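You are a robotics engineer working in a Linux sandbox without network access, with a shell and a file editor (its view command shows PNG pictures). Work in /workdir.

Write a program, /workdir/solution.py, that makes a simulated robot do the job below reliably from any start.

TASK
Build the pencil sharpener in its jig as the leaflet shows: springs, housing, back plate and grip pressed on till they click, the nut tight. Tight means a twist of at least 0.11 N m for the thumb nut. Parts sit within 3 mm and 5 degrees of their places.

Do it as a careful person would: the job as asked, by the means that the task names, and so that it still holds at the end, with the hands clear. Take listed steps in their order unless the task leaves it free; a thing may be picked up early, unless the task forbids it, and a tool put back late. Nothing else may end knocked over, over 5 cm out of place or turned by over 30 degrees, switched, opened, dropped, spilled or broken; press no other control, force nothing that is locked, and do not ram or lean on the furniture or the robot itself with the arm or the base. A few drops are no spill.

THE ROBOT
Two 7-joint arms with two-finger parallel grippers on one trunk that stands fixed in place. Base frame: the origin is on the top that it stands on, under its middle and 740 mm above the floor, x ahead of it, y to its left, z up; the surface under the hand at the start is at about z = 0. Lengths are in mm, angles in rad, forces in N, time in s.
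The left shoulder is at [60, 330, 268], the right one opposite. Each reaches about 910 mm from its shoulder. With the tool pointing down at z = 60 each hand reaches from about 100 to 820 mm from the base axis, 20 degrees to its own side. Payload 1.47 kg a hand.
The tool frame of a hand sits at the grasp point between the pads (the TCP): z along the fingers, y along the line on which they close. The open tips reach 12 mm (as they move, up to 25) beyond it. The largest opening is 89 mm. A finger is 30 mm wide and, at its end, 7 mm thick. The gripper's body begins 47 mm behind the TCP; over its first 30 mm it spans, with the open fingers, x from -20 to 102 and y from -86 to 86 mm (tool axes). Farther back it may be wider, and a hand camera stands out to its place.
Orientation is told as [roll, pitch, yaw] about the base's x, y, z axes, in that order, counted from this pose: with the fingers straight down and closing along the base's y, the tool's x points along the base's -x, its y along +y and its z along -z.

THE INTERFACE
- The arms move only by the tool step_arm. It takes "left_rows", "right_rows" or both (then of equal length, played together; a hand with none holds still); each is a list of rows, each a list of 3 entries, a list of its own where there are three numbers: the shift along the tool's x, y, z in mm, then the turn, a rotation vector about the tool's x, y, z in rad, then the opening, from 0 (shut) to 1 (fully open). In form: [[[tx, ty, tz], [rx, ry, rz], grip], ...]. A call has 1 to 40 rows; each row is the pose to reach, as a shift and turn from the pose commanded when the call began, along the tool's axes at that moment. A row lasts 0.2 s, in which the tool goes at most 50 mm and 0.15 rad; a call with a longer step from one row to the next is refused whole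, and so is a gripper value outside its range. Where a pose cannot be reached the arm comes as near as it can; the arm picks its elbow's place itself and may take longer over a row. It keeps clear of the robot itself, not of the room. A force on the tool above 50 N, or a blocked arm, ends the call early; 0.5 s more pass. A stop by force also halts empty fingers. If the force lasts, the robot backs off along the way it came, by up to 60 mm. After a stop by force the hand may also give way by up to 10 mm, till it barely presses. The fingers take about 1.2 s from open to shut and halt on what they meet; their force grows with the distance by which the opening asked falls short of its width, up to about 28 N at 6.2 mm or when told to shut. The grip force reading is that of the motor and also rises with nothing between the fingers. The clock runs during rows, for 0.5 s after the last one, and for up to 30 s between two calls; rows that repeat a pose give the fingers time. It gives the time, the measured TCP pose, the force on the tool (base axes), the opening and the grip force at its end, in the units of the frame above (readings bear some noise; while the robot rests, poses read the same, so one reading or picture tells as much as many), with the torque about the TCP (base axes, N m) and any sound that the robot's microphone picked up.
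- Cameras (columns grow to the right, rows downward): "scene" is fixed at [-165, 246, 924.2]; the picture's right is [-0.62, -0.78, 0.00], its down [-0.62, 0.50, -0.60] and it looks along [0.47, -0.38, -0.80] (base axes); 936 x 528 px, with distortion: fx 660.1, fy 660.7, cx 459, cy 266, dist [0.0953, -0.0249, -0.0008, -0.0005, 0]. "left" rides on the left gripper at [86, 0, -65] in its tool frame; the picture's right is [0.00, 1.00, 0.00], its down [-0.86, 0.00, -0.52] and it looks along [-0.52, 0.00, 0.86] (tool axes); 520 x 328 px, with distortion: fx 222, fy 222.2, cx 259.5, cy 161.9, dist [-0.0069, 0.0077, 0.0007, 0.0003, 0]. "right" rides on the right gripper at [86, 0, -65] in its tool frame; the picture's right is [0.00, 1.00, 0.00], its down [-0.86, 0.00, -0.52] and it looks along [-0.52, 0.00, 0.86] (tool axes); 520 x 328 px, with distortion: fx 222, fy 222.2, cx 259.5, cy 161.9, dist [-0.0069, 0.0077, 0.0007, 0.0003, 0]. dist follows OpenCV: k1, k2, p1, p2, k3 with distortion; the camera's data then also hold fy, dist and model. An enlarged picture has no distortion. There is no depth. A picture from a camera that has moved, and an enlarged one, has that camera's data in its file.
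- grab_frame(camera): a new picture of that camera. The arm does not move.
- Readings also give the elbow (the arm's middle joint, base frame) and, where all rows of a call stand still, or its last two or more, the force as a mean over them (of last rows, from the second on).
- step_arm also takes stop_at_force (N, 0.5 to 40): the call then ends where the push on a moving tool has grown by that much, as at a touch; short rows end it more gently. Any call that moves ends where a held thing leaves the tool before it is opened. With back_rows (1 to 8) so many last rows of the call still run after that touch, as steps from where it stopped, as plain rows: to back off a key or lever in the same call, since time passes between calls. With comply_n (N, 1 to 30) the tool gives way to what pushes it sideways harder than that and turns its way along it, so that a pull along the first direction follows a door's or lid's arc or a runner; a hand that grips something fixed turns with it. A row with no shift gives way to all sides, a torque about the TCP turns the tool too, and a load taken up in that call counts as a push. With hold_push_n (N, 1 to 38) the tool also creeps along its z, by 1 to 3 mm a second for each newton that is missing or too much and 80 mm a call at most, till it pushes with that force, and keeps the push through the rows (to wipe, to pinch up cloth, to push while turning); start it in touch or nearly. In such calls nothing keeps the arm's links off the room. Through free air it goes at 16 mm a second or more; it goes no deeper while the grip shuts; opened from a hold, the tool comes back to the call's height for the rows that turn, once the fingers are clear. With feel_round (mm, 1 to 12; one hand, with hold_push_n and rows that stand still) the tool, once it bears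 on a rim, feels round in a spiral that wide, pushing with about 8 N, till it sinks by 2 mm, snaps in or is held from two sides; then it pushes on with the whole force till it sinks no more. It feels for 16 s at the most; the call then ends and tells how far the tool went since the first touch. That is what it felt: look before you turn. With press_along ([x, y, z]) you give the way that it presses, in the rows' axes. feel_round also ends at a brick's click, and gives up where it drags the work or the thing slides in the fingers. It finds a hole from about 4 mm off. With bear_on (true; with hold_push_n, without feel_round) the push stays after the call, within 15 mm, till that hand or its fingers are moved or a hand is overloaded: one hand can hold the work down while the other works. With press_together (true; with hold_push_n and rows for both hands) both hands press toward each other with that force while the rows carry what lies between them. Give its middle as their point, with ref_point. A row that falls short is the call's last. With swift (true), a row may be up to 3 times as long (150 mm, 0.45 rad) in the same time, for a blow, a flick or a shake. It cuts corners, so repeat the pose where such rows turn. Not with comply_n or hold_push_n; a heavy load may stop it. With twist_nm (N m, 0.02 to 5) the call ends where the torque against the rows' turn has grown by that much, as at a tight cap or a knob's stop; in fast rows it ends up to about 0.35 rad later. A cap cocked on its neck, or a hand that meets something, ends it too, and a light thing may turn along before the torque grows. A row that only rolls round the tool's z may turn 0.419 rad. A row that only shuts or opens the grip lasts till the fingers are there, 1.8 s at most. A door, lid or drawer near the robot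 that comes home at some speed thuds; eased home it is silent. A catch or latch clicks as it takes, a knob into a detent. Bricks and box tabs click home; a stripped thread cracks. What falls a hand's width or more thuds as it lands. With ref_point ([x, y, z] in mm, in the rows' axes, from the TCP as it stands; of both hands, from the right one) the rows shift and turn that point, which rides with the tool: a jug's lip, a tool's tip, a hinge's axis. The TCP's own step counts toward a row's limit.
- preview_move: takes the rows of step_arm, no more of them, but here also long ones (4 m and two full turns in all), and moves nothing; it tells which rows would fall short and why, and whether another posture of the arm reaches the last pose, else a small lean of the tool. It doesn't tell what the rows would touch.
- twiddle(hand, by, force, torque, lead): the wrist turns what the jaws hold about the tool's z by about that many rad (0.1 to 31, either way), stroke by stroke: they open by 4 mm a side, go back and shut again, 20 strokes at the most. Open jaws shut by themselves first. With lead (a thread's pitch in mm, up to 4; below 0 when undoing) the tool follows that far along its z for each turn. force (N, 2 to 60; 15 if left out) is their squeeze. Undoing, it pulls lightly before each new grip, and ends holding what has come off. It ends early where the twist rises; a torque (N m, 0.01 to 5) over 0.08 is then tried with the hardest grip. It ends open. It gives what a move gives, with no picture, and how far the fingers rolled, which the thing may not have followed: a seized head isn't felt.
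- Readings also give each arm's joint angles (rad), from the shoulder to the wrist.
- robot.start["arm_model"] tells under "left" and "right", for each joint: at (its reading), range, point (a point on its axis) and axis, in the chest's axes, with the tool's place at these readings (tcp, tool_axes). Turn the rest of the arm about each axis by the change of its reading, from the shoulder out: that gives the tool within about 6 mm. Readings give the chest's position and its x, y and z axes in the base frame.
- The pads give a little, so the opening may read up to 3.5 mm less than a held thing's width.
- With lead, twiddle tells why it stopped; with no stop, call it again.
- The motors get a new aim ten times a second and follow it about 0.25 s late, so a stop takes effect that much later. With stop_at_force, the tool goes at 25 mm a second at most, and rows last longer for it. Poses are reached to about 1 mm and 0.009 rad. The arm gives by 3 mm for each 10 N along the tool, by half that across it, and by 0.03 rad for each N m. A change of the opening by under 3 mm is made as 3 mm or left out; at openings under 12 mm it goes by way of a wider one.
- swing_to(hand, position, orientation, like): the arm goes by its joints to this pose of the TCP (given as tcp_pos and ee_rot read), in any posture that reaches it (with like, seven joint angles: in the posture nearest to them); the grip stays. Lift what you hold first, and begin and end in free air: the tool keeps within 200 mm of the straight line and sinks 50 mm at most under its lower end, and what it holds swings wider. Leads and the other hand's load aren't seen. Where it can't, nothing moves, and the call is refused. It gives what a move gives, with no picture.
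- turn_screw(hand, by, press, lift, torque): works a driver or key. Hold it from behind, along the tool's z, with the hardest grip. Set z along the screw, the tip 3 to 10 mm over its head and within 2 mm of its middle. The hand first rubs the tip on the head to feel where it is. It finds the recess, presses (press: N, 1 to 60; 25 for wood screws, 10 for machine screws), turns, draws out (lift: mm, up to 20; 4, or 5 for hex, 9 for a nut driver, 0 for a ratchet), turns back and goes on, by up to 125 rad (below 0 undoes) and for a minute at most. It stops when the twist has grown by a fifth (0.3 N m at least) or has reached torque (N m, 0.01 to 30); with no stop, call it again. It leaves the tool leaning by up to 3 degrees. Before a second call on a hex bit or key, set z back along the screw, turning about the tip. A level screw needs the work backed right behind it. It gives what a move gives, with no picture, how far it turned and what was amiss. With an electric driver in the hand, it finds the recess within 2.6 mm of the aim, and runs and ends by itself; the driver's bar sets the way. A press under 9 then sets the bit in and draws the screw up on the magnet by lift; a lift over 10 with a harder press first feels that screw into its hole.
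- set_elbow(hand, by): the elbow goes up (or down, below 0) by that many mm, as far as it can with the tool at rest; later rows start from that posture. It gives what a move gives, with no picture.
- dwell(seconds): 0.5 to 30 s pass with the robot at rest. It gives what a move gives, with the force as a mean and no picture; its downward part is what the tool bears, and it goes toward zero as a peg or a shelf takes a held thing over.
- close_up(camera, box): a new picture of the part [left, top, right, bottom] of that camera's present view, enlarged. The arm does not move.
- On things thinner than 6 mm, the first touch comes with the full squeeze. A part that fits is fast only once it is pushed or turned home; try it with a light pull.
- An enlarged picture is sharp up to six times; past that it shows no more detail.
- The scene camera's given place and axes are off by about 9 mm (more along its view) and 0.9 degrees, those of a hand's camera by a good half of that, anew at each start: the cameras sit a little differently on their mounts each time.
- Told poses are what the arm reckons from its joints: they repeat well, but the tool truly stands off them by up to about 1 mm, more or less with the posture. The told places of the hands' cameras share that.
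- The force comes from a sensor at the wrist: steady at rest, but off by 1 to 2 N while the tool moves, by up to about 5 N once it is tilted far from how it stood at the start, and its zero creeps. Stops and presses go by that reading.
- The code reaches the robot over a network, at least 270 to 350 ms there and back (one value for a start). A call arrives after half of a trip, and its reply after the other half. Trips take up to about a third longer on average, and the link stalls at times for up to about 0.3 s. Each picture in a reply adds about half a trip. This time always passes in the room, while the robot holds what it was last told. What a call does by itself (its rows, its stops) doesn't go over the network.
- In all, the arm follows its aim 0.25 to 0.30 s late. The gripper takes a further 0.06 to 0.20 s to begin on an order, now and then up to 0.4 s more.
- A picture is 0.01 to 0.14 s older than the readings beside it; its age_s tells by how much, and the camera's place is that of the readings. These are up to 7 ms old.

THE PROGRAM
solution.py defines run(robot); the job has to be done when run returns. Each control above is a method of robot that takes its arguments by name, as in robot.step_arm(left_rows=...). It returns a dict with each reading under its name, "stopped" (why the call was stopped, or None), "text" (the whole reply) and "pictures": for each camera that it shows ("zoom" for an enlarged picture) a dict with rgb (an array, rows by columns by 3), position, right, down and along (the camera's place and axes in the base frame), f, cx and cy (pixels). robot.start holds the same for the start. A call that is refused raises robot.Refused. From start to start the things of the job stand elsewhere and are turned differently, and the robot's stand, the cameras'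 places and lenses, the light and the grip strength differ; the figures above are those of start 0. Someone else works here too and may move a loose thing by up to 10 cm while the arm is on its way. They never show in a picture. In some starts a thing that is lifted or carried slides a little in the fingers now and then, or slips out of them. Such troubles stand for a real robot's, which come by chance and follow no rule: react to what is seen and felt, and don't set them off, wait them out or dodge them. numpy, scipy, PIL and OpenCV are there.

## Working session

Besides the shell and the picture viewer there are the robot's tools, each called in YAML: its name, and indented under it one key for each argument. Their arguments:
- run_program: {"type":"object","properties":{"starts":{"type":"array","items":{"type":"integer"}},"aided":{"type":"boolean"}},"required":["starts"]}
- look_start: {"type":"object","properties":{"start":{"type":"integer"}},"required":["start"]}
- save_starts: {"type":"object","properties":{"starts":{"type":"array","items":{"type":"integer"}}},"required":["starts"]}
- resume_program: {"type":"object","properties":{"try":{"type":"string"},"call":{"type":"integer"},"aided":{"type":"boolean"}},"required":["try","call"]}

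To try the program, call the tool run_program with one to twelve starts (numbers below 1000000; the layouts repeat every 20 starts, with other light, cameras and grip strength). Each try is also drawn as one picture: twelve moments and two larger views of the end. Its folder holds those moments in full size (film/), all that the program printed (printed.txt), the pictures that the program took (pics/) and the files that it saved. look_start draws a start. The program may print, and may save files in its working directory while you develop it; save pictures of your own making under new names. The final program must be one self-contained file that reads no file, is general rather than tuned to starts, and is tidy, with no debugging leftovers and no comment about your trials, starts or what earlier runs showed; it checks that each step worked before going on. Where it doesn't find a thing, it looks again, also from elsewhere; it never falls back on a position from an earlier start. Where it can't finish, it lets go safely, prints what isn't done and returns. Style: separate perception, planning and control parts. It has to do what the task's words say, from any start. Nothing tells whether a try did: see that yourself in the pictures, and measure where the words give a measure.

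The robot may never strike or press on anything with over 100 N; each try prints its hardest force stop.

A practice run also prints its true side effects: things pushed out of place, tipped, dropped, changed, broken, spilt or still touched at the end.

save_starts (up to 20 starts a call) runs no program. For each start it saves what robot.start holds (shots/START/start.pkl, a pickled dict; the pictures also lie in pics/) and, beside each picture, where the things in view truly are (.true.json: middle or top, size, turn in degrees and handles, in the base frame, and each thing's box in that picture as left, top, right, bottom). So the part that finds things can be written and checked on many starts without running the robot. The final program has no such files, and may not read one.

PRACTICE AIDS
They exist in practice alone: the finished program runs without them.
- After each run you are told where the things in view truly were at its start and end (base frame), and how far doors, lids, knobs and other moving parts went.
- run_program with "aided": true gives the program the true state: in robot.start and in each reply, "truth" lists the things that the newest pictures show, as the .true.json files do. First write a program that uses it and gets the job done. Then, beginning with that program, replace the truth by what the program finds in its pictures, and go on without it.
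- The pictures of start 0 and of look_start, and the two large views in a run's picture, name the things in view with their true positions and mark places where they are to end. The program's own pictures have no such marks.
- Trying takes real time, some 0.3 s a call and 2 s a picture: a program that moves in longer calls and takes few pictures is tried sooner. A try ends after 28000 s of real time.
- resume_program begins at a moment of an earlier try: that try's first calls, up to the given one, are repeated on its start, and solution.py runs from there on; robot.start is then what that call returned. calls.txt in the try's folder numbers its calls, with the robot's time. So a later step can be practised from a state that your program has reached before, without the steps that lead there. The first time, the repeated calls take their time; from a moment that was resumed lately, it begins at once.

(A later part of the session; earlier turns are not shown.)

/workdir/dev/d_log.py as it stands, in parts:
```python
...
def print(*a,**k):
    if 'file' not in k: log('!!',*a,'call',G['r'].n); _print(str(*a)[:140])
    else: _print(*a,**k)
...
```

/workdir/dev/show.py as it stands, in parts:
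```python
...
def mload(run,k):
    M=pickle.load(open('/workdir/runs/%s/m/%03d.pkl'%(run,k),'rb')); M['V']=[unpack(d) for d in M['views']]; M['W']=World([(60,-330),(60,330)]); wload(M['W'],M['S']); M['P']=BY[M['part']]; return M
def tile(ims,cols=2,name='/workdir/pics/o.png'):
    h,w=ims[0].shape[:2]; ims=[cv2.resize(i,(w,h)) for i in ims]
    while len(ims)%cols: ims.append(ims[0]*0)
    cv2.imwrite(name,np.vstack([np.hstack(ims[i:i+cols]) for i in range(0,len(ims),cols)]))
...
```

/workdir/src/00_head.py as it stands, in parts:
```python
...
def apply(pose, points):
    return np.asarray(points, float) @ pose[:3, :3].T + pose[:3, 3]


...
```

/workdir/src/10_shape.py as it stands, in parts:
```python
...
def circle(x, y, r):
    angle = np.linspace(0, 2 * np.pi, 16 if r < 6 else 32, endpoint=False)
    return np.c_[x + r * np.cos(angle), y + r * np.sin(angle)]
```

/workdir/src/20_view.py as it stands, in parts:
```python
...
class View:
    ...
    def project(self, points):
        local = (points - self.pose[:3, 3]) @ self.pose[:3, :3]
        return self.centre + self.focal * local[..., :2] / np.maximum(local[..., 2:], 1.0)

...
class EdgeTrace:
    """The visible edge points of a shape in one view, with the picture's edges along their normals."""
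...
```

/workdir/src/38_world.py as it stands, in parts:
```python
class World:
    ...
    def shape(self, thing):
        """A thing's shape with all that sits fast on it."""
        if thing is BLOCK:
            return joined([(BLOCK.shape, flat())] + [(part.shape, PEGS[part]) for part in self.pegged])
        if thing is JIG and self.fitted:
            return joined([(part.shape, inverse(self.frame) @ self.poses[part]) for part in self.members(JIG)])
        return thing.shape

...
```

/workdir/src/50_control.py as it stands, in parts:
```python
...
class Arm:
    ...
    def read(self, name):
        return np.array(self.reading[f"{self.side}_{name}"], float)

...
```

```bash
cd /workdir && cat dev/d_log.py dev/d_common.py dev/show.py dev/t13.py dev/fake.py dev/off.py
```

```text
import pickle,time,os,glob,re,traceback
cv2.setNumThreads(1)
np.set_printoptions(suppress=True,linewidth=200,precision=2)
ALL=[JIG,BLOCK,LEAFLET]+STEPS; BY={p.name:p for p in ALL}
LOG=open('log.txt','w',buffering=1); T0=time.time(); G={}
def log(*a): print(*a,file=LOG)
def pv(p):
    v=to_vector(p); return '[%.1f %.1f %.1f|%.3f %.3f %.3f]'%tuple(v)
TN={'drawer':'clear drawer','roller':'fluted roller','grip':'crank grip','spring 1':'feed spring','spring 2':'feed spring'}
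class Count:
    def __init__(s,r,n,start): s.r=r; s.n=n; s.start=start; s.Refused=r.Refused; s.truth=[]; s.t=r.start['time_s']; s.pics=0
    def __getattr__(s,k):
        def f(**a):
            s.n+=1
            try: rep=getattr(s.r,k)(**a)
            except s.r.Refused as e: log('   #',s.n,k,'REFUSED',str(e)[:300]); raise
            s.t=rep.get('time_s',s.t); s.truth=rep.get('truth',[]); s.pics+=k=='close_up'
            if k=='preview_move' and 'every row is in reach' not in rep['text']: log('   #',s.n,'preview',rep['text'][:260].replace('\n',' '))
            if rep.get('stopped') or rep.get('heard'): log('   #',s.n,k,re.sub('stopped in .*the force on the tool changed by as much.*','touch',str(rep.get('stopped')))[:200],rep.get('heard') or '',rep.get('right_tcp_pos'),'t',s.t)
            return rep
        return f
def wstate(W): return dict(poses={p.name:v for p,v in W.poses.items()},last_seen={p.name:v for p,v in W.last_seen.items()},pegged=[p.name for p in W.pegged],fitted=[p.name for p in W.fitted],table=W.table)
def wload(W,S):
    W.poses={BY[n]:v for n,v in S['poses'].items()}; W.last_seen={BY[n]:v for n,v in S['last_seen'].items()}; W.pegged=[BY[n] for n in S['pegged']]; W.fitted=[BY[n] for n in S['fitted']]; W.table=S['table']
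def vpack(v): return dict(png=cv2.imencode('.png',v.rgb)[1],f=v.focal,cx=v.centre[0],cy=v.centre[1],hand=v.hand,opening=v.opening,mount=inverse(v.hand)@v.pose)
FITS=[]
_refine=refine
def refine(*a,**k):
    f=_refine(*a,**k); FITS.append((f,a[2])); return f
def tru(part,pose):
    n=TN.get(part.name,part.name); T=[t for t in G['r'].truth if t['name']==n]
    if not T: return ''
    c=(part.shape.corners.min(0)+part.shape.corners.max(0))/2; c=apply(pose,c); t=min(T,key=lambda t:np.linalg.norm(t['centre']-c))
    return 'truth%s yaw %s tilt %s'%((t['centre']-c).round(1),t['yaw'],t.get('tilt'))
def watch(name):
    fn=getattr(World,name)
    def w(W,*a):
        S=wstate(W); FITS.clear(); r=fn(W,*a); part=a[0] if isinstance(a[0],Part) else JIG if name=='locate_jig' else CRANK
        V=[x for x in a if isinstance(x,list) and x and isinstance(x[0],View)][0]; G['k']=G.get('k',0)+1
        if FITS:
            f,p0=FITS[0] if name=='seated' else max(FITS,key=lambda x:x[0].score); d=pv(inverse(p0)@f.pose)
            if name=='locate_fitted' and part is SPINDLE: f=Fit(W.poses[part],f.score)
            if name=='locate_held': d='(firm %.2f loose %.2f) '%(FITS[0][0].score,max(x[0].score for x in FITS[1:]))+('SLID ' if r[1] else '')+pv(r[0].pose@a[1].hand); f=Fit(V[0].hand@r[0].pose,r[0].score)
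            if name in('locate_fitted','locate_crank','seated'): d+=' seat '+pv(inverse(W.frame@part.seat)@f.pose)
            if name!='spot' or part in W.poses: log('  %03d'%G['k'],name,part.name,'%.2f'%f.score,d if name!='spot' else pv(W.poses[part]),r if isinstance(r,(bool,np.bool_)) else '',tru(part,f.pose) if name not in('spot','locate_jig') else '')
            if name!='spot': pickle.dump(dict(name=name,part=part.name,S=S,views=[vpack(v) for v in V],pose=f.pose,start=p0,held=a[2] if name=='locate_held' else None,grasp=a[1].__dict__ if name=='locate_held' else None,extra=[x[1] for x in a[-1]] if name in('locate_jig','locate_fitted') else None,truth=G['r'].truth),open('m/%03d.pkl'%G['k'],'wb'))
        return r
    setattr(World,name,w)
for n in('spot','locate','locate_jig','locate_fitted','seated','locate_crank','locate_held'): watch(n)
def after(cls,name,say):
    fn=getattr(cls,name)
    def w(s,*a,**k):
        r=fn(s,*a,**k); log('  ',name,say(s,r,*a)); return r
    setattr(cls,name,w)
after(Job,'approach',lambda s,r,p:f"{r.arm.side} {'fit' if r.to_fit else 'FETCH'} {polar(r.arm.base,s.arm.aim)} w{r.grasp.width} aside{r.grasp.aside} c{r.cost:.1f} t{G['r'].t}")
after(Job,'grasp',lambda s,r,p:f"w {s.arm.load_width} now {s.arm.opening} F{s.arm.read('ft_force')}")
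after(Job,'feel_down',lambda s,r,t,g,e:f"{pv(inverse(s.load.hand_for(t))@s.builder.pose)} F{s.builder.read('ft_force')} w{s.builder.opening}")
after(Job,'line_up',lambda s,r,h,b:f"{h} {pv(inverse(s.load.hand_for(shifted(r,dz=h)))@s.builder.pose)}")
after(Job,'calibrate',lambda s,r,a:f"{a.side} {pv(inverse(a.told_mount)@a.mount)} jig {pv(s.world.frame)}")
after(Job,'survey',lambda s,r,*a:f"missing {[p.name for p in r]} t{G['r'].t}")
after(Job,'set_down',lambda s,r:f"{polar(s.arm.base,s.arm.aim)}")
after(Arm,'press',lambda s,r:f"{r} z{s.pose[2,3]:.1f}")
after(Arm,'roll',lambda s,r,a:f"{a:.2f} z{s.pose[2,3]:.1f} w{s.opening}")
after(Arm,'twiddle',lambda s,r,*a:f"{s.reading['text'].split('fingers rolled')[-1][:90]!r}")
_persist=Job.persist
def persist(s,name,step):
    r=G['r']; log('==',name,'call',r.n,'t',r.t,'real',round(time.time()-T0),'cpu',round(time.process_time()),'pics',r.pics)
    _persist(s,name,step)
    if G['aided'] and name.split()[0] in('run','tighten','turn'):
        r.close_up(camera='right',box=[100,20,420,222]); log('   truth',[(t['name'],t['centre'],t['yaw'],t.get('tilt')) for t in r.truth if t['name'] in('crank','spindle','thumb nut')],'jig yaw',round(np.degrees(yaw_of(s.world.frame)),1))
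    r.dwell(seconds=.5)
    S=dict(W=wstate(s.world),n=r.n,start=r.start,left=len(s.todo)-1,arm=s.arm.side,arms={a.side:{k:getattr(a,k) for k in('reading','aim','grip','mount','calibrated')} for a in(s.builder,s.helper)})
    pickle.dump(S,open('st_%.1f.pkl'%r.t,'wb')); log('== saved after',name,'call',r.n)
Job.persist=persist
_print=print
def print(*a,**k):
    if 'file' not in k: log('!!',*a,'call',G['r'].n); _print(str(*a)[:140])
    else: _print(*a,**k)
def run(robot):
    os.makedirs('m',exist_ok=True); t=robot.start['time_s']; S=None; G['aided']='truth' in robot.start
    if t>0:
        for f in sorted(glob.glob('/workdir/runs/*/st_%.1f.pkl'%t)):
            C=pickle.load(open(f,'rb'))
            if np.allclose(C['arms']['right']['aim'][:3,3],robot.start['right_tcp_pos'],atol=4): S=C
    r=G['r']=Count(robot,S['n'] if S else 0,S['start'] if S else robot.start); job=Job(r)
    if S:
        wload(job.world,S['W']); job.todo=job.todo[-S['left']:]
        for a in(job.builder,job.helper):
            a.__dict__.update(S['arms'][a.side])
            if a.side==S['arm']: job.arm=a
    if 'hook' in globals(): hook(job)
    try:
        job.run(); print('The sharpener is built.')
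    except Stuck as reason:
        job.let_go(); print(f'Stopped: {reason}')
    except Exception:
        log(traceback.format_exc()); raise
    log('== end call',r.n,'t',r.t,'real',round(time.time()-T0),'cpu',round(time.process_time()),'pics',r.pics)
import pickle,time,os
np.set_printoptions(suppress=True,linewidth=170,precision=3)
def overlay(v,bodies,others=(),gain=1.3):
    im=np.clip(v.rgb[:,:,::-1]*gain,0,255).astype(np.uint8).copy()
    for i,(sh,po) in enumerate(bodies):
        tr=EdgeTrace(v,sh,po,list(others)+[b for j,b in enumerate(bodies) if j!=i],1.)
        q=tr.match(np.zeros(len(tr.index)),max(1.,.25*tr.scale))[2] if len(tr.index) else []
        for (x,y),k in zip(tr.pixels,q): cv2.circle(im,(int(x*8),int(y*8)),5,(0,255,0) if k>.3 else (0,0,255),-1,cv2.LINE_AA,3)
    return im
def pv(p):
    v=to_vector(p); return '[%.2f %.2f %.2f | %.3f %.3f %.3f]'%tuple(v)
def vdump(v): return dict(rgb=v.rgb,f=v.focal,cx=v.centre[0],cy=v.centre[1],hand=v.hand,opening=v.opening,mount=inverse(v.hand)@v.pose)
def vload(d): return View(d,d['hand'],d['mount'],d['opening'])
"""show.py run k1 k2 ... : overlays of logged measurements"""
exec(open('/workdir/dev/off.py').read())
ALL=[JIG,BLOCK,LEAFLET]+STEPS; BY={p.name:p for p in ALL}
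def wload(W,S):
    W.poses={BY[n]:v for n,v in S['poses'].items()}; W.last_seen={BY[n]:v for n,v in S['last_seen'].items()}; W.pegged=[BY[n] for n in S['pegged']]; W.fitted=[BY[n] for n in S['fitted']]; W.table=S['table']
def unpack(d): return View(dict(rgb=cv2.imdecode(d['png'],1),f=d['f'],cx=d['cx'],cy=d['cy']),d['hand'],d['mount'],d['opening'])
def mload(run,k):
    M=pickle.load(open('/workdir/runs/%s/m/%03d.pkl'%(run,k),'rb')); M['V']=[unpack(d) for d in M['views']]; M['W']=World([(60,-330),(60,330)]); wload(M['W'],M['S']); M['P']=BY[M['part']]; return M
def tile(ims,cols=2,name='/workdir/pics/o.png'):
    h,w=ims[0].shape[:2]; ims=[cv2.resize(i,(w,h)) for i in ims]
    while len(ims)%cols: ims.append(ims[0]*0)
    cv2.imwrite(name,np.vstack([np.hstack(ims[i:i+cols]) for i in range(0,len(ims),cols)]))
if __name__=='__main__':
    ims=[]
    for k in sys.argv[2:]:
        M=mload(sys.argv[1],int(k)); W=M['W']; P=M['P']
        for v in M['V'][-1:]: ims.append(overlay(v,[(W.shape(P),M['pose'])],W.around(M['pose'],*W.members(P))))
    tile(ims)
exec(open('/workdir/dev/show.py').read().split("if __name__")[0])
R=[]; _r=refine
def refine(*a,**k): f=_r(*a,**k); R.append(f); return f
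for run in sys.argv[1:]:
    for f in sorted(glob.glob(f'runs/{run}/m/*.pkl')):
        k=int(f[-7:-4]); M=pickle.load(open(f,'rb'))
        if M['name']!='locate_held': continue
        M=mload(run,k); R.clear(); t=time.time(); g=Grasp(**M['grasp']); fit,slid=M['W'].locate_held(M['P'],g,M['held'],M['V']); b=best_of(R[1:])
        if b.score>R[0].score+.035: print(run,k,M['part'],'%.2f %.2f'%(R[0].score,b.score),slid,pv(inverse(M['V'][0].hand@M['held'])@b.pose),'%.1fs'%(time.time()-t))
# offline kinematic test of the planner + job logic
exec(open('/workdir/dev/t7.py').read().split("def tints")[0])
import lay,traceback
TR[RING]=('ring gear',np.pi/4,0)
def truth_of(s):
    T=dict(lay.layout(s)); J=None
    for f in glob.glob(f'runs/03[01]_start{s}/a.pkl'):
        d=pickle.load(open(f,'rb')); T.update(d['truth']); J=d.get('jig',J)
    if J is None:
        J=pickle.load(open('dev/jigs.pkl','rb')).get(s) if os.path.exists('dev/jigs.pkl') else None
    P={p:tpose(T,p) for p in TR}; t=T['leaflet']; P[LEAFLET]=flat(*t['centre'][:2],.4,np.radians(t['yaw']+90)); P[JIG]=J
    return P
class Fake:
    class Refused(Exception): pass
    def __init__(s,k):
        s.start=pickle.load(open(f'shots/{k}/start.pkl','rb')); s.r=dict(s.start,stopped=None); s.n=0; s.t=0
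        s.K={n:Kinematics(s.start['arm_model'][n],s.start['chest position']) for n in('left','right')}; s.width=None; s.held=False
    def pose(s,n): return rigid(Rotation.from_euler('xyz',s.r[n+'_ee_rot']).as_matrix(),s.r[n+'_tcp_pos'])
    def set(s,n,p):
        s.r=dict(s.r,stopped=None,heard=None); s.r[n+'_tcp_pos']=p[:3,3]; s.r[n+'_ee_rot']=Rotation.from_matrix(p[:3,:3]).as_euler('xyz'); s.n+=1
    def step_arm(s,**a):
        n='left' if 'left_rows' in a else 'right'; rows=a[n+'_rows']; assert 1<=len(rows)<=40; r=rows[-1]
        d=np.linalg.norm(np.diff([[0,0,0]]+[q[0] for q in rows],axis=0),axis=1); assert d.max()<50
        s.t+=1+(max(d.sum()/25,.2*len(rows)) if 'stop_at_force' in a else .2*len(rows))
        s.set(n,s.pose(n)@from_vector(np.r_[r[0]*TOOL_AXES,r[1]*TOOL_AXES])); w=r[2]*88.8
        s.r[n+'_grip_width']=max(w,s.width or 0) if w==0 else w
        if w>0 and s.held: s.width=None
        s.held=w==0
        if len(rows)==2 and rows[0]==rows[1]: s.r['heard']='snap'
        return s.r
    def swing_to(s,hand,position,orientation,like):
        s.set(hand,rigid(Rotation.from_euler('xyz',orientation).as_matrix(),position)); s.t+=3
        if like is None: print('   no like',position)
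        else: s.r[hand+'_joint angles']=like
        return s.r
    def preview_move(s,**a): return dict(text='every row is in reach')
    def twiddle(s,**a): return dict(s.r,stopped='torque asked for')
def test(k):
    P=truth_of(k)
    if P[JIG] is None: print(k,'no jig'); return
    r=Fake(k); j=Job(r); W=j.world; log=[]; t0=time.time()
    class V:
        def __init__(s,a): s.hand=a.pose
    Arm.picture=lambda a,box: V(a)
    def survey(things,near,stations=9):
        j.use(j.builder); c=W.cells(); j.travel_to_any(j.builder,j.planner.viewpoints(c,np.exp(-np.linalg.norm(c[:,:2]-near[:2,3],axis=1)/150)),0)
        for t in things:
            if P.get(t) is not None: W.put(t,W.last_seen.get(t,P[t]))
            else: log.append('?'+t.name)
        return [t for t in things if t not in W.poses]
    j.survey=survey
    globals()['find_leaflet']=lambda v,f: Fit(P[LEAFLET],1.)
    globals()['calibrate']=lambda v,sh,p,o,m: (log.append('cal%d'%len(v)),(Fit(p,1.),m))[1]
    W.locate=lambda *a: True; W.locate_jig=W.locate_fitted=lambda *a: None; W.seated=lambda *a: True
    W.locate_held=lambda p,g,h,v: (Fit(h,1.),False); A=iter([1.,-.5]+[0.]*99); W.locate_crank=lambda v: next(A)
    g0=j.grasp
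    def grasp(pk):
        r.width=pk.grasp.width; g=pk.grasp; po=polar(pk.arm.base,pk.hand(W.poses[pk.part]))
        if not pk.to_fit or pk.cost>.79: log.append(f"{pk.part.name}:{'fit' if pk.to_fit else 'FETCH'} {pk.arm.side[0]} r{po[0]:.0f} t{po[3]:.1f} l{g.lean}/{g.aside} w{g.width} c{pk.cost:.1f}")
        g0(pk)
    j.grasp=grasp
    for name,step in j.todo:
        try: j.persist(name,step)
        except Stuck as e:
            log.append('STUCK '+str(e)); p=[p for p in STEPS if name=='fit the '+p.name]
            if p: W.lift(p[0]); W.fitted.append(p[0]); W.put(p[0],W.frame@p[0].seat); j.load=None; j.arm.load_width=None
    print(k,'calls',r.n,'t',round(r.t),'cpu',round(time.time()-t0),'|',' | '.join(log),flush=True)
if __name__=='__main__':
    for k in sys.argv[1:]: test(int(k))
import glob,sys
for f in sorted(glob.glob('/workdir/src/[0-9]*.py')): exec(open(f).read())
exec(open('/workdir/dev/d_common.py').read())
sys.path.insert(0,'/workdir/dev'); from mont import mont
```

```bash
cd /workdir && grep -n "locate_held" runs/032_start6/log.txt | cut -c1-150 | head -60; (time python dev/t13.py 032_start1 032_start12 032_start6) 2>&1 | tail -40
```

```text
25:  017 locate_held chuck 0.61 [-0.1 -0.3 0.0|-0.000 -0.004 -0.004] vs grasp [-0.1 0.6 0.0|-0.006 0.003 -0.006]  truth[ 0.9  0.  -0.3] yaw -101.0 til
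27:  018 locate_held chuck 0.57 [0.1 -0.0 0.1|0.001 0.000 -0.002] vs grasp [-0.3 0.6 0.1|-0.008 0.002 -0.008]  truth[0.9 0.8 0.1] yaw -101.0 tilt 0
33:  021 locate_held chuck 0.70 [0.1 -0.4 0.1|-0.000 -0.004 -0.003] vs grasp [-0.4 0.4 0.3|-0.002 0.001 0.002]  truth[-0.1  1.  -0.4] yaw -101.0 tilt 
35:  022 locate_held chuck 0.70 [-0.3 0.1 -0.2|-0.001 -0.000 0.006] vs grasp [-0.1 0.4 0.1|-0.001 0.001 0.008]  truth[0.6 0.7 0.1] yaw -90.0 tilt 0
36:  023 locate_held chuck 0.70 [0.1 -0.0 0.0|0.000 -0.000 -0.001] vs grasp [-0.3 0.4 0.2|-0.001 0.002 0.007]  truth[-0.   0.7 -0.3] yaw -90.0 tilt 0
48:  029 locate_held front plate 0.69 [-0.0 -0.2 -0.0|-0.000 0.003 -0.001] vs grasp [-0.3 0.4 -0.3|-0.004 0.002 0.003]  truth[-0.4  0.5 -0.4] yaw -94.
50:  030 locate_held front plate 0.70 [-0.0 0.0 -0.0|0.000 0.000 0.000] vs grasp [-0.4 0.3 -0.3|-0.004 0.002 0.003]  truth[-0.5  1.  -0.4] yaw -94.0 t
56:  033 locate_held front plate 0.67 [0.5 -0.1 0.4|0.002 -0.000 0.000] vs grasp [-0.4 0.4 -0.2|-0.005 0.001 -0.003]  truth[ 0.2  1.2 -0.5] yaw -94.0 
58:  034 locate_held front plate 0.68 [0.0 -0.0 -0.0|0.000 -0.000 -0.000] vs grasp [-0.4 0.4 -0.2|-0.005 0.001 -0.003]  truth[ 0.7  1.2 -0.3] yaw -90.
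59:  035 locate_held front plate 0.66 [0.0 0.0 0.0|0.001 -0.000 0.000] vs grasp [-0.5 0.4 -0.2|-0.006 0.001 -0.002]  truth[ 0.2  0.8 -0.1] yaw -90.0 t
72:  042 locate_held spring 1 0.56 [-0.8 -0.0 -0.0|0.002 0.002 -0.000] vs grasp [1.2 0.7 -0.6|-0.006 -0.002 -0.001]  truth[ 0.8 -0.1  0.4] yaw -80.0 t
74:  043 locate_held spring 1 0.55 [0.0 -0.1 -0.1|-0.012 -0.014 0.000] vs grasp [1.9 0.8 -0.7|-0.007 0.016 -0.001]  truth[ 1.6 -0.3  0.5] yaw -105.0 t
75:  044 locate_held spring 1 0.58 [0.4 -0.2 -0.2|-0.013 -0.015 0.000] vs grasp [2.4 0.7 -0.9|-0.008 0.036 -0.001]  truth[1.1 0.8 1. ] yaw -105.0 tilt
91:  052 locate_held spring 2 0.56 [-0.7 -0.4 -0.1|-0.000 -0.000 0.000] vs grasp [0.5 0.5 -0.6|-0.003 0.001 -0.001]  truth[1.1 0.1 0.5] yaw -80.0 tilt
93:  053 locate_held spring 2 0.57 [0.2 -0.1 -0.1|-0.015 -0.015 0.000] vs grasp [1.2 0.5 -0.7|-0.004 0.023 -0.001]  truth[1.1 0.2 0.2] yaw -90.0 tilt 
94:  054 locate_held spring 2 0.60 [0.3 -0.2 -0.2|-0.012 -0.014 0.000] vs grasp [1.7 0.5 -0.9|-0.005 0.041 -0.001]  truth[1.  0.1 0.8] yaw -90.0 tilt 
109:  061 locate_held bush 0.82 [0.3 -0.4 0.1|0.000 -0.018 -0.000] vs grasp [-0.1 0.4 -0.3|-0.001 0.021 -0.002]  truth[-0.3  0.1 -0.3] yaw -108.0 tilt
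111:  062 locate_held bush 0.78 [0.1 -0.0 -0.0|0.000 -0.007 -0.000] vs grasp [0.0 0.5 -0.4|-0.001 0.028 -0.002]  truth[-0.4 -0.1 -0.6] yaw -108.0 tilt
117:  065 locate_held bush 0.76 [-0.1 -0.5 -0.1|-0.006 0.007 -0.000] vs grasp [-0.3 0.5 -0.9|-0.003 -0.007 0.002]  truth[ 0.2  0.4 -0.1] yaw -107.0 ti
119:  066 locate_held bush 0.75 [-0.1 0.0 -0.0|-0.003 0.004 -0.000] vs grasp [-0.4 0.5 -0.8|-0.004 -0.012 0.002]  truth[0.2 0.3 0. ] yaw -137.0 tilt 0
120:  067 locate_held bush 0.68 [-0.0 -0.1 -0.1|-0.001 0.002 0.000] vs grasp [-0.5 0.5 -0.9|-0.005 -0.015 0.002]  truth[0.6 0.5 0.6] yaw -137.0 tilt 0
125:  070 locate_held bush 0.79 [-0.1 -0.0 -0.0|-0.000 0.002 0.000] vs grasp [-0.4 0.5 -0.9|-0.006 -0.016 0.002]  truth[-0.7  0.8  0.6] yaw -137.0 til
137:  077 locate_held drawer 0.50 [0.3 -0.2 0.1|0.003 -0.004 -0.004] vs grasp [0.5 0.1 -0.1|-0.017 0.008 -0.013]  truth[ 0.2  0.6 -0.6] yaw -106.0 til
139:  078 locate_held drawer 0.53 [0.1 0.0 -0.0|0.001 0.000 -0.000] vs grasp [0.4 0.2 -0.1|-0.018 0.007 -0.013]  truth[ 0.   0.6 -1. ] yaw -107.0 tilt
145:  081 locate_held drawer 0.45 [0.7 0.3 -0.5|0.006 -0.021 -0.002] vs grasp [0.4 0.0 -1.1|-0.011 0.026 -0.006]  truth[ 0.3 -0.7 -0.1] yaw -107.0 til
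147:  082 locate_held drawer 0.56 [-0.1 -0.2 0.7|0.002 0.012 -0.007] vs grasp [-0.2 0.4 -0.4|-0.013 0.013 -0.013]  truth[ 0.3 -0.1  0. ] yaw -90.0 til
148:  083 locate_held drawer 0.54 [-1.0 -0.1 0.9|-0.001 0.031 0.002] vs grasp [-0.9 0.4 0.5|-0.012 -0.017 -0.011]  truth[ 0.5  0.1 -1.3] yaw -89.0 til
164:  091 locate_held spindle 0.66 [0.1 -0.1 -0.2|-0.007 0.006 0.008] vs grasp [0.3 0.4 -0.4|-0.007 0.010 0.015]  truth[-0.9  0.9 -0.8] yaw -80.0 tilt
166:  092 locate_held spindle 0.61 [0.2 0.1 -0.1|0.003 0.001 0.001] vs grasp [0.5 0.4 -0.6|-0.004 0.011 0.016]  truth[ 1.1  0.2 -0.7] yaw -179.0 tilt 
167:  093 locate_held spindle 0.65 [-0.2 0.0 -0.1|0.001 0.004 -0.002] vs grasp [0.7 0.3 -0.7|-0.003 0.015 0.014]  truth[1.1 0.5 0. ] yaw -179.0 tilt 0
181:  101 locate_held roller 0.88 [-0.5 -0.5 0.0|0.001 0.001 -0.000] vs grasp [0.1 0.5 -0.7|-0.007 0.000 -0.002]  truth[ 0.7  0.7 -0.3] yaw -90.0 tilt
183:  102 locate_held roller 0.87 [-0.0 0.0 -0.0|0.001 0.001 -0.000] vs grasp [0.1 0.5 -0.7|-0.008 -0.000 -0.002]  truth[ 0.7  0.7 -0.2] yaw -69.0 til
184:  103 locate_held roller 0.78 [0.1 0.1 -0.0|0.000 0.002 -0.000] vs grasp [-0.0 0.5 -0.8|-0.008 -0.003 -0.002]  truth[ 0.3  0.4 -0.1] yaw -69.0 til
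197:  111 locate_held ring gear 0.61 [0.1 -0.5 -0.1|0.006 0.004 0.005] vs grasp [-0.4 0.6 -0.7|-0.006 -0.003 -0.001]  truth[ 0.  -0.5 -0.2] yaw -80.0 
199:  112 locate_held ring gear 0.50 [-0.2 0.1 -0.2|0.002 0.003 -0.004] vs grasp [-0.3 0.6 -0.8|-0.008 -0.007 -0.004]  truth[ 0.4 -0.7 -0. ] yaw -80.0
205:  115 locate_held ring gear 0.61 [-0.7 0.1 -0.3|0.004 0.003 0.002] vs grasp [0.8 0.5 -1.1|-0.002 -0.006 -0.001]  truth[ 1.1 -0.1  0.2] yaw -80.0 t
207:  116 locate_held ring gear 0.48 [-0.2 0.3 -0.2|0.001 -0.000 -0.001] vs grasp [1.2 0.4 -1.4|-0.003 -0.006 -0.002]  truth[ 1.1 -0.2  0.3] yaw -45.0
208:  117 locate_held ring gear 0.51 [-0.1 0.1 -0.2|0.004 0.002 -0.002] vs grasp [1.2 0.4 -1.6|-0.004 -0.010 -0.005]  truth[ 0.6 -0.2  0.6] yaw -45.0 
223:  125 locate_held housing 0.85 [-0.1 -1.3 -0.1|0.002 -0.000 -0.003] vs grasp [0.1 0.4 -0.6|-0.006 0.006 -0.003]  truth[-0.2  0.3 -0.3] yaw -70.0 t
225:  126 locate_held housing 0.89 [-0.0 0.0 -0.0|0.000 0.001 -0.000] vs grasp [0.1 0.4 -0.5|-0.006 0.005 -0.003]  truth[0.5 1.  0. ] yaw -89.0 tilt 0
226:  127 locate_held housing 0.88 [0.0 0.0 0.0|0.001 -0.001 0.001] vs grasp [0.1 0.5 -0.6|-0.007 0.006 -0.002]  truth[-0.2  0.5 -0.6] yaw -89.0 tilt 
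231:  130 locate_held housing 0.79 [0.0 0.0 -0.1|-0.000 -0.001 -0.000] vs grasp [0.1 0.4 -0.6|-0.007 0.007 -0.002]  truth[-0.   0.7 -0.2] yaw -89.0 ti
248:  138 locate_held back plate 0.76 [-0.3 -0.2 -0.1|0.000 0.002 -0.000] vs grasp [-0.6 0.2 -0.8|0.001 0.003 -0.002]  truth[ 0.1  0.6 -0.6] yaw -16.0
250:  139 locate_held back plate 0.72 [-0.1 -0.0 0.0|0.000 0.000 -0.000] vs grasp [-0.6 0.3 -0.8|0.001 0.003 -0.002]  truth[ 0.9  0.9 -1.4] yaw -88.0 
251:  140 locate_held back plate 0.74 [0.1 -0.0 0.0|0.001 -0.004 0.000] vs grasp [-0.6 0.3 -0.8|-0.001 0.007 -0.002]  truth[ 0.1  0.2 -0.8] yaw -88.0 
256:  143 locate_held back plate 0.80 [0.0 -0.0 -0.0|0.002 -0.000 -0.000] vs grasp [-0.6 0.4 -0.9|-0.002 0.007 -0.002]  truth[ 0.2  0.4 -0.8] yaw -88.
272:  151 locate_held collar 0.67 [-0.1 -0.7 0.0|0.000 -0.015 0.000] vs grasp [1.1 0.4 -0.5|-0.004 0.017 -0.003]  truth[ 0.5  0.6 -0.2] yaw -88.0 tilt
274:  152 locate_held collar 0.61 [0.2 -0.0 0.0|-0.000 -0.007 0.000] vs grasp [1.0 0.4 -0.5|-0.004 0.024 -0.003]  truth[ 0.7  0.8 -0.4] yaw -88.0 tilt
280:  155 locate_held collar 0.65 [-0.6 -0.7 -0.1|-0.000 -0.021 0.000] vs grasp [1.1 0.4 -0.5|-0.001 0.024 0.003]  truth[ 0.6  0.4 -0.2] yaw -88.0 til
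282:  156 locate_held collar 0.67 [0.1 -0.1 -0.1|-0.000 -0.009 0.000] vs grasp [1.2 0.5 -0.5|-0.001 0.033 0.003]  truth[0.5 0.2 0.1] yaw -103.0 tilt 0
283:  157 locate_held collar 0.57 [0.1 -0.0 -0.1|0.001 0.021 -0.000] vs grasp [0.5 0.6 -0.6|-0.002 0.011 0.003]  truth[0.3 0.7 0.3] yaw -104.0 tilt 2
297:  165 locate_held crank 0.67 [-0.1 0.1 -0.1|0.002 0.002 -0.009] vs grasp [0.7 0.3 -0.8|-0.004 -0.001 -0.015]  truth[ 0.  -0.4 -0.1] yaw -118.0 til
299:  166 locate_held crank 0.58 [0.0 -0.0 -0.0|-0.001 0.000 0.001] vs grasp [0.7 0.3 -0.8|-0.004 0.000 -0.014]  truth[-0.2 -0.6  0.1] yaw -118.0 tilt
305:  169 locate_held crank 0.72 [-0.5 0.2 -0.3|0.001 0.009 -0.000] vs grasp [0.2 0.5 -0.5|-0.006 -0.003 0.001]  truth[-0.1  0.2 -0.1] yaw -118.0 tilt
307:  170 locate_held crank 0.66 [-0.1 -0.1 -0.1|-0.002 -0.000 0.001] vs grasp [0.3 0.5 -0.6|-0.004 -0.002 0.002]  truth[0.7 0.1 0.7] yaw -180.0 tilt 
308:  171 locate_held crank 0.67 [0.1 0.0 0.0|-0.001 -0.001 0.001] vs grasp [0.3 0.4 -0.6|-0.004 -0.001 0.003]  truth[1.  0.5 0.6] yaw -180.0 tilt 0
320:  177 locate_held thumb nut 0.78 [-0.2 -0.7 -0.1|-0.000 -0.008 0.000] vs grasp [0.9 0.5 -0.3|-0.004 0.008 0.001]  truth[ 0.8  0.1 -1.7] yaw -57.0 
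322:  178 locate_held thumb nut 0.77 [0.0 0.0 -0.1|-0.000 -0.007 0.000] vs grasp [1.1 0.4 -0.4|-0.004 0.014 0.001]  truth[ 0.9  0.6 -2.6] yaw -12.0 ti
323:  179 locate_held thumb nut 0.78 [-0.1 0.0 -0.2|-0.001 -0.003 0.000] vs grasp [1.2 0.4 -0.5|-0.004 0.017 0.001]  truth[ 0.6  0.6 -1.8] yaw -12.0 t
032_start1 44 spring 1 0.59 0.71 True [-4.48 3.41 0.90 | 0.170 0.169 0.001] 0.2s
032_start1 45 spring 1 0.59 0.73 True [-3.70 3.78 1.28 | 0.176 0.175 0.001] 0.2s
032_start1 46 spring 1 0.53 0.66 True [0.58 -0.47 -1.00 | -0.058 -0.059 -0.000] 0.4s
032_start1 54 spring 2 0.56 0.74 True [-4.02 3.00 1.54 | 0.169 0.169 0.000] 0.2s
032_start1 55 spring 2 0.56 0.71 True [-3.44 2.97 1.71 | 0.173 0.173 0.000] 0.2s
032_start1 56 spring 2 0.56 0.62 False [0.71 -0.90 -0.68 | -0.054 -0.056 -0.000] 0.5s
032_start1 75 drawer 0.42 0.48 False [-0.43 0.51 -1.24 | -0.001 -0.016 -0.004] 0.3s
032_start12 38 spring 1 0.56 0.75 True [-3.76 3.30 1.40 | 0.162 0.164 0.000] 0.2s
032_start12 39 spring 1 0.57 0.75 True [-3.09 2.95 1.77 | 0.162 0.162 0.000] 0.2s
032_start12 40 spring 1 0.56 0.67 True [-0.45 0.42 4.78 | 0.155 0.155 0.000] 0.5s
032_start12 48 spring 2 0.59 0.76 True [-3.61 3.53 1.38 | 0.165 0.165 -0.000] 0.2s
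032_start12 49 spring 2 0.56 0.74 True [0.07 -0.07 -1.61 | -0.056 -0.056 0.000] 0.2s
032_start12 50 spring 2 0.52 0.64 True [0.03 -0.02 -1.71 | -0.056 -0.057 0.000] 0.5s
032_start12 62 bush 0.78 0.83 False [-0.42 -0.41 -1.09 | 0.030 -0.029 -0.000] 0.2s
032_start12 69 bush 0.39 0.85 True [-2.67 -2.71 -0.42 | -0.149 0.148 0.001] 0.2s
032_start12 70 bush 0.46 0.83 True [-2.28 -2.15 -0.70 | -0.138 0.138 0.001] 0.5s
032_start12 73 bush 0.55 0.88 True [-1.87 -1.89 0.79 | -0.156 0.156 0.001] 0.6s
032_start12 82 drawer 0.48 0.59 True [0.31 -0.76 2.84 | -0.003 0.039 0.004] 0.7s
032_start12 91 spindle 0.55 0.62 False [0.27 -0.13 -0.71 | -0.003 0.010 0.162] 0.4s
032_start12 92 spindle 0.64 0.70 False [-0.00 -0.16 -0.50 | -0.007 0.009 0.145] 1.0s
032_start6 42 spring 1 0.56 0.66 True [-3.37 2.31 2.14 | 0.162 0.163 -0.001] 0.2s
032_start6 43 spring 1 0.55 0.65 True [0.38 -0.15 -0.97 | -0.046 -0.047 0.000] 0.2s
032_start6 44 spring 1 0.58 0.63 False [-0.30 0.83 -1.83 | -0.031 -0.033 0.000] 0.4s
032_start6 52 spring 2 0.56 0.70 True [-2.94 1.61 2.37 | 0.160 0.160 -0.001] 0.2s
032_start6 53 spring 2 0.57 0.67 True [0.82 -0.57 -0.62 | -0.049 -0.052 0.000] 0.2s
032_start6 54 spring 2 0.60 0.65 False [-0.28 0.58 -1.44 | -0.025 -0.027 0.000] 0.5s
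032_start6 77 drawer 0.50 0.55 False [3.61 -0.35 -4.61 | 0.008 -0.234 0.000] 0.3s

real	0m55.847s
user	0m55.678s
sys	0m0.300s
```

```bash
cd /workdir && cat > dev/t14.py <<'E'
exec(open('/workdir/dev/show.py').read().split("if __name__")[0])
ims=[]
for run,k in [('032_start1',44),('032_start12',38),('032_start6',43)]:
    M=mload(run,k); v=M['V'][-1]; P=M['P']
    px=v.project(apply(M['pose'],P.shape.corners)); c=(px.min(0)+px.max(0))/2; r=(px.max(0)-px.min(0)).max()*.62
    A=np.array([[300/r,0,300-c[0]*300/r],[0,300/r,300-c[1]*300/r]])
    im=cv2.warpAffine(np.clip(v.rgb[:,:,::-1]*1.8,0,255).astype(np.uint8),A,(600,600),flags=cv2.INTER_CUBIC); ims.append(im.copy())
    tr=EdgeTrace(v,P.shape,M['pose'],[],1.)
    for p in tr.pixels@A[:,:2].T+A[:,2]: cv2.circle(im,(int(p[0]),int(p[1])),2,(0,0,255),-1)
    ims.append(im); print(v.rgb.shape,v.focal)
tile(ims[0::2]+ims[1::2],3)
E
python dev/t14.py
```

```text
(327, 520, 3) 1238.3
(327, 520, 3) 1284.9
(327, 520, 3) 883.9
```

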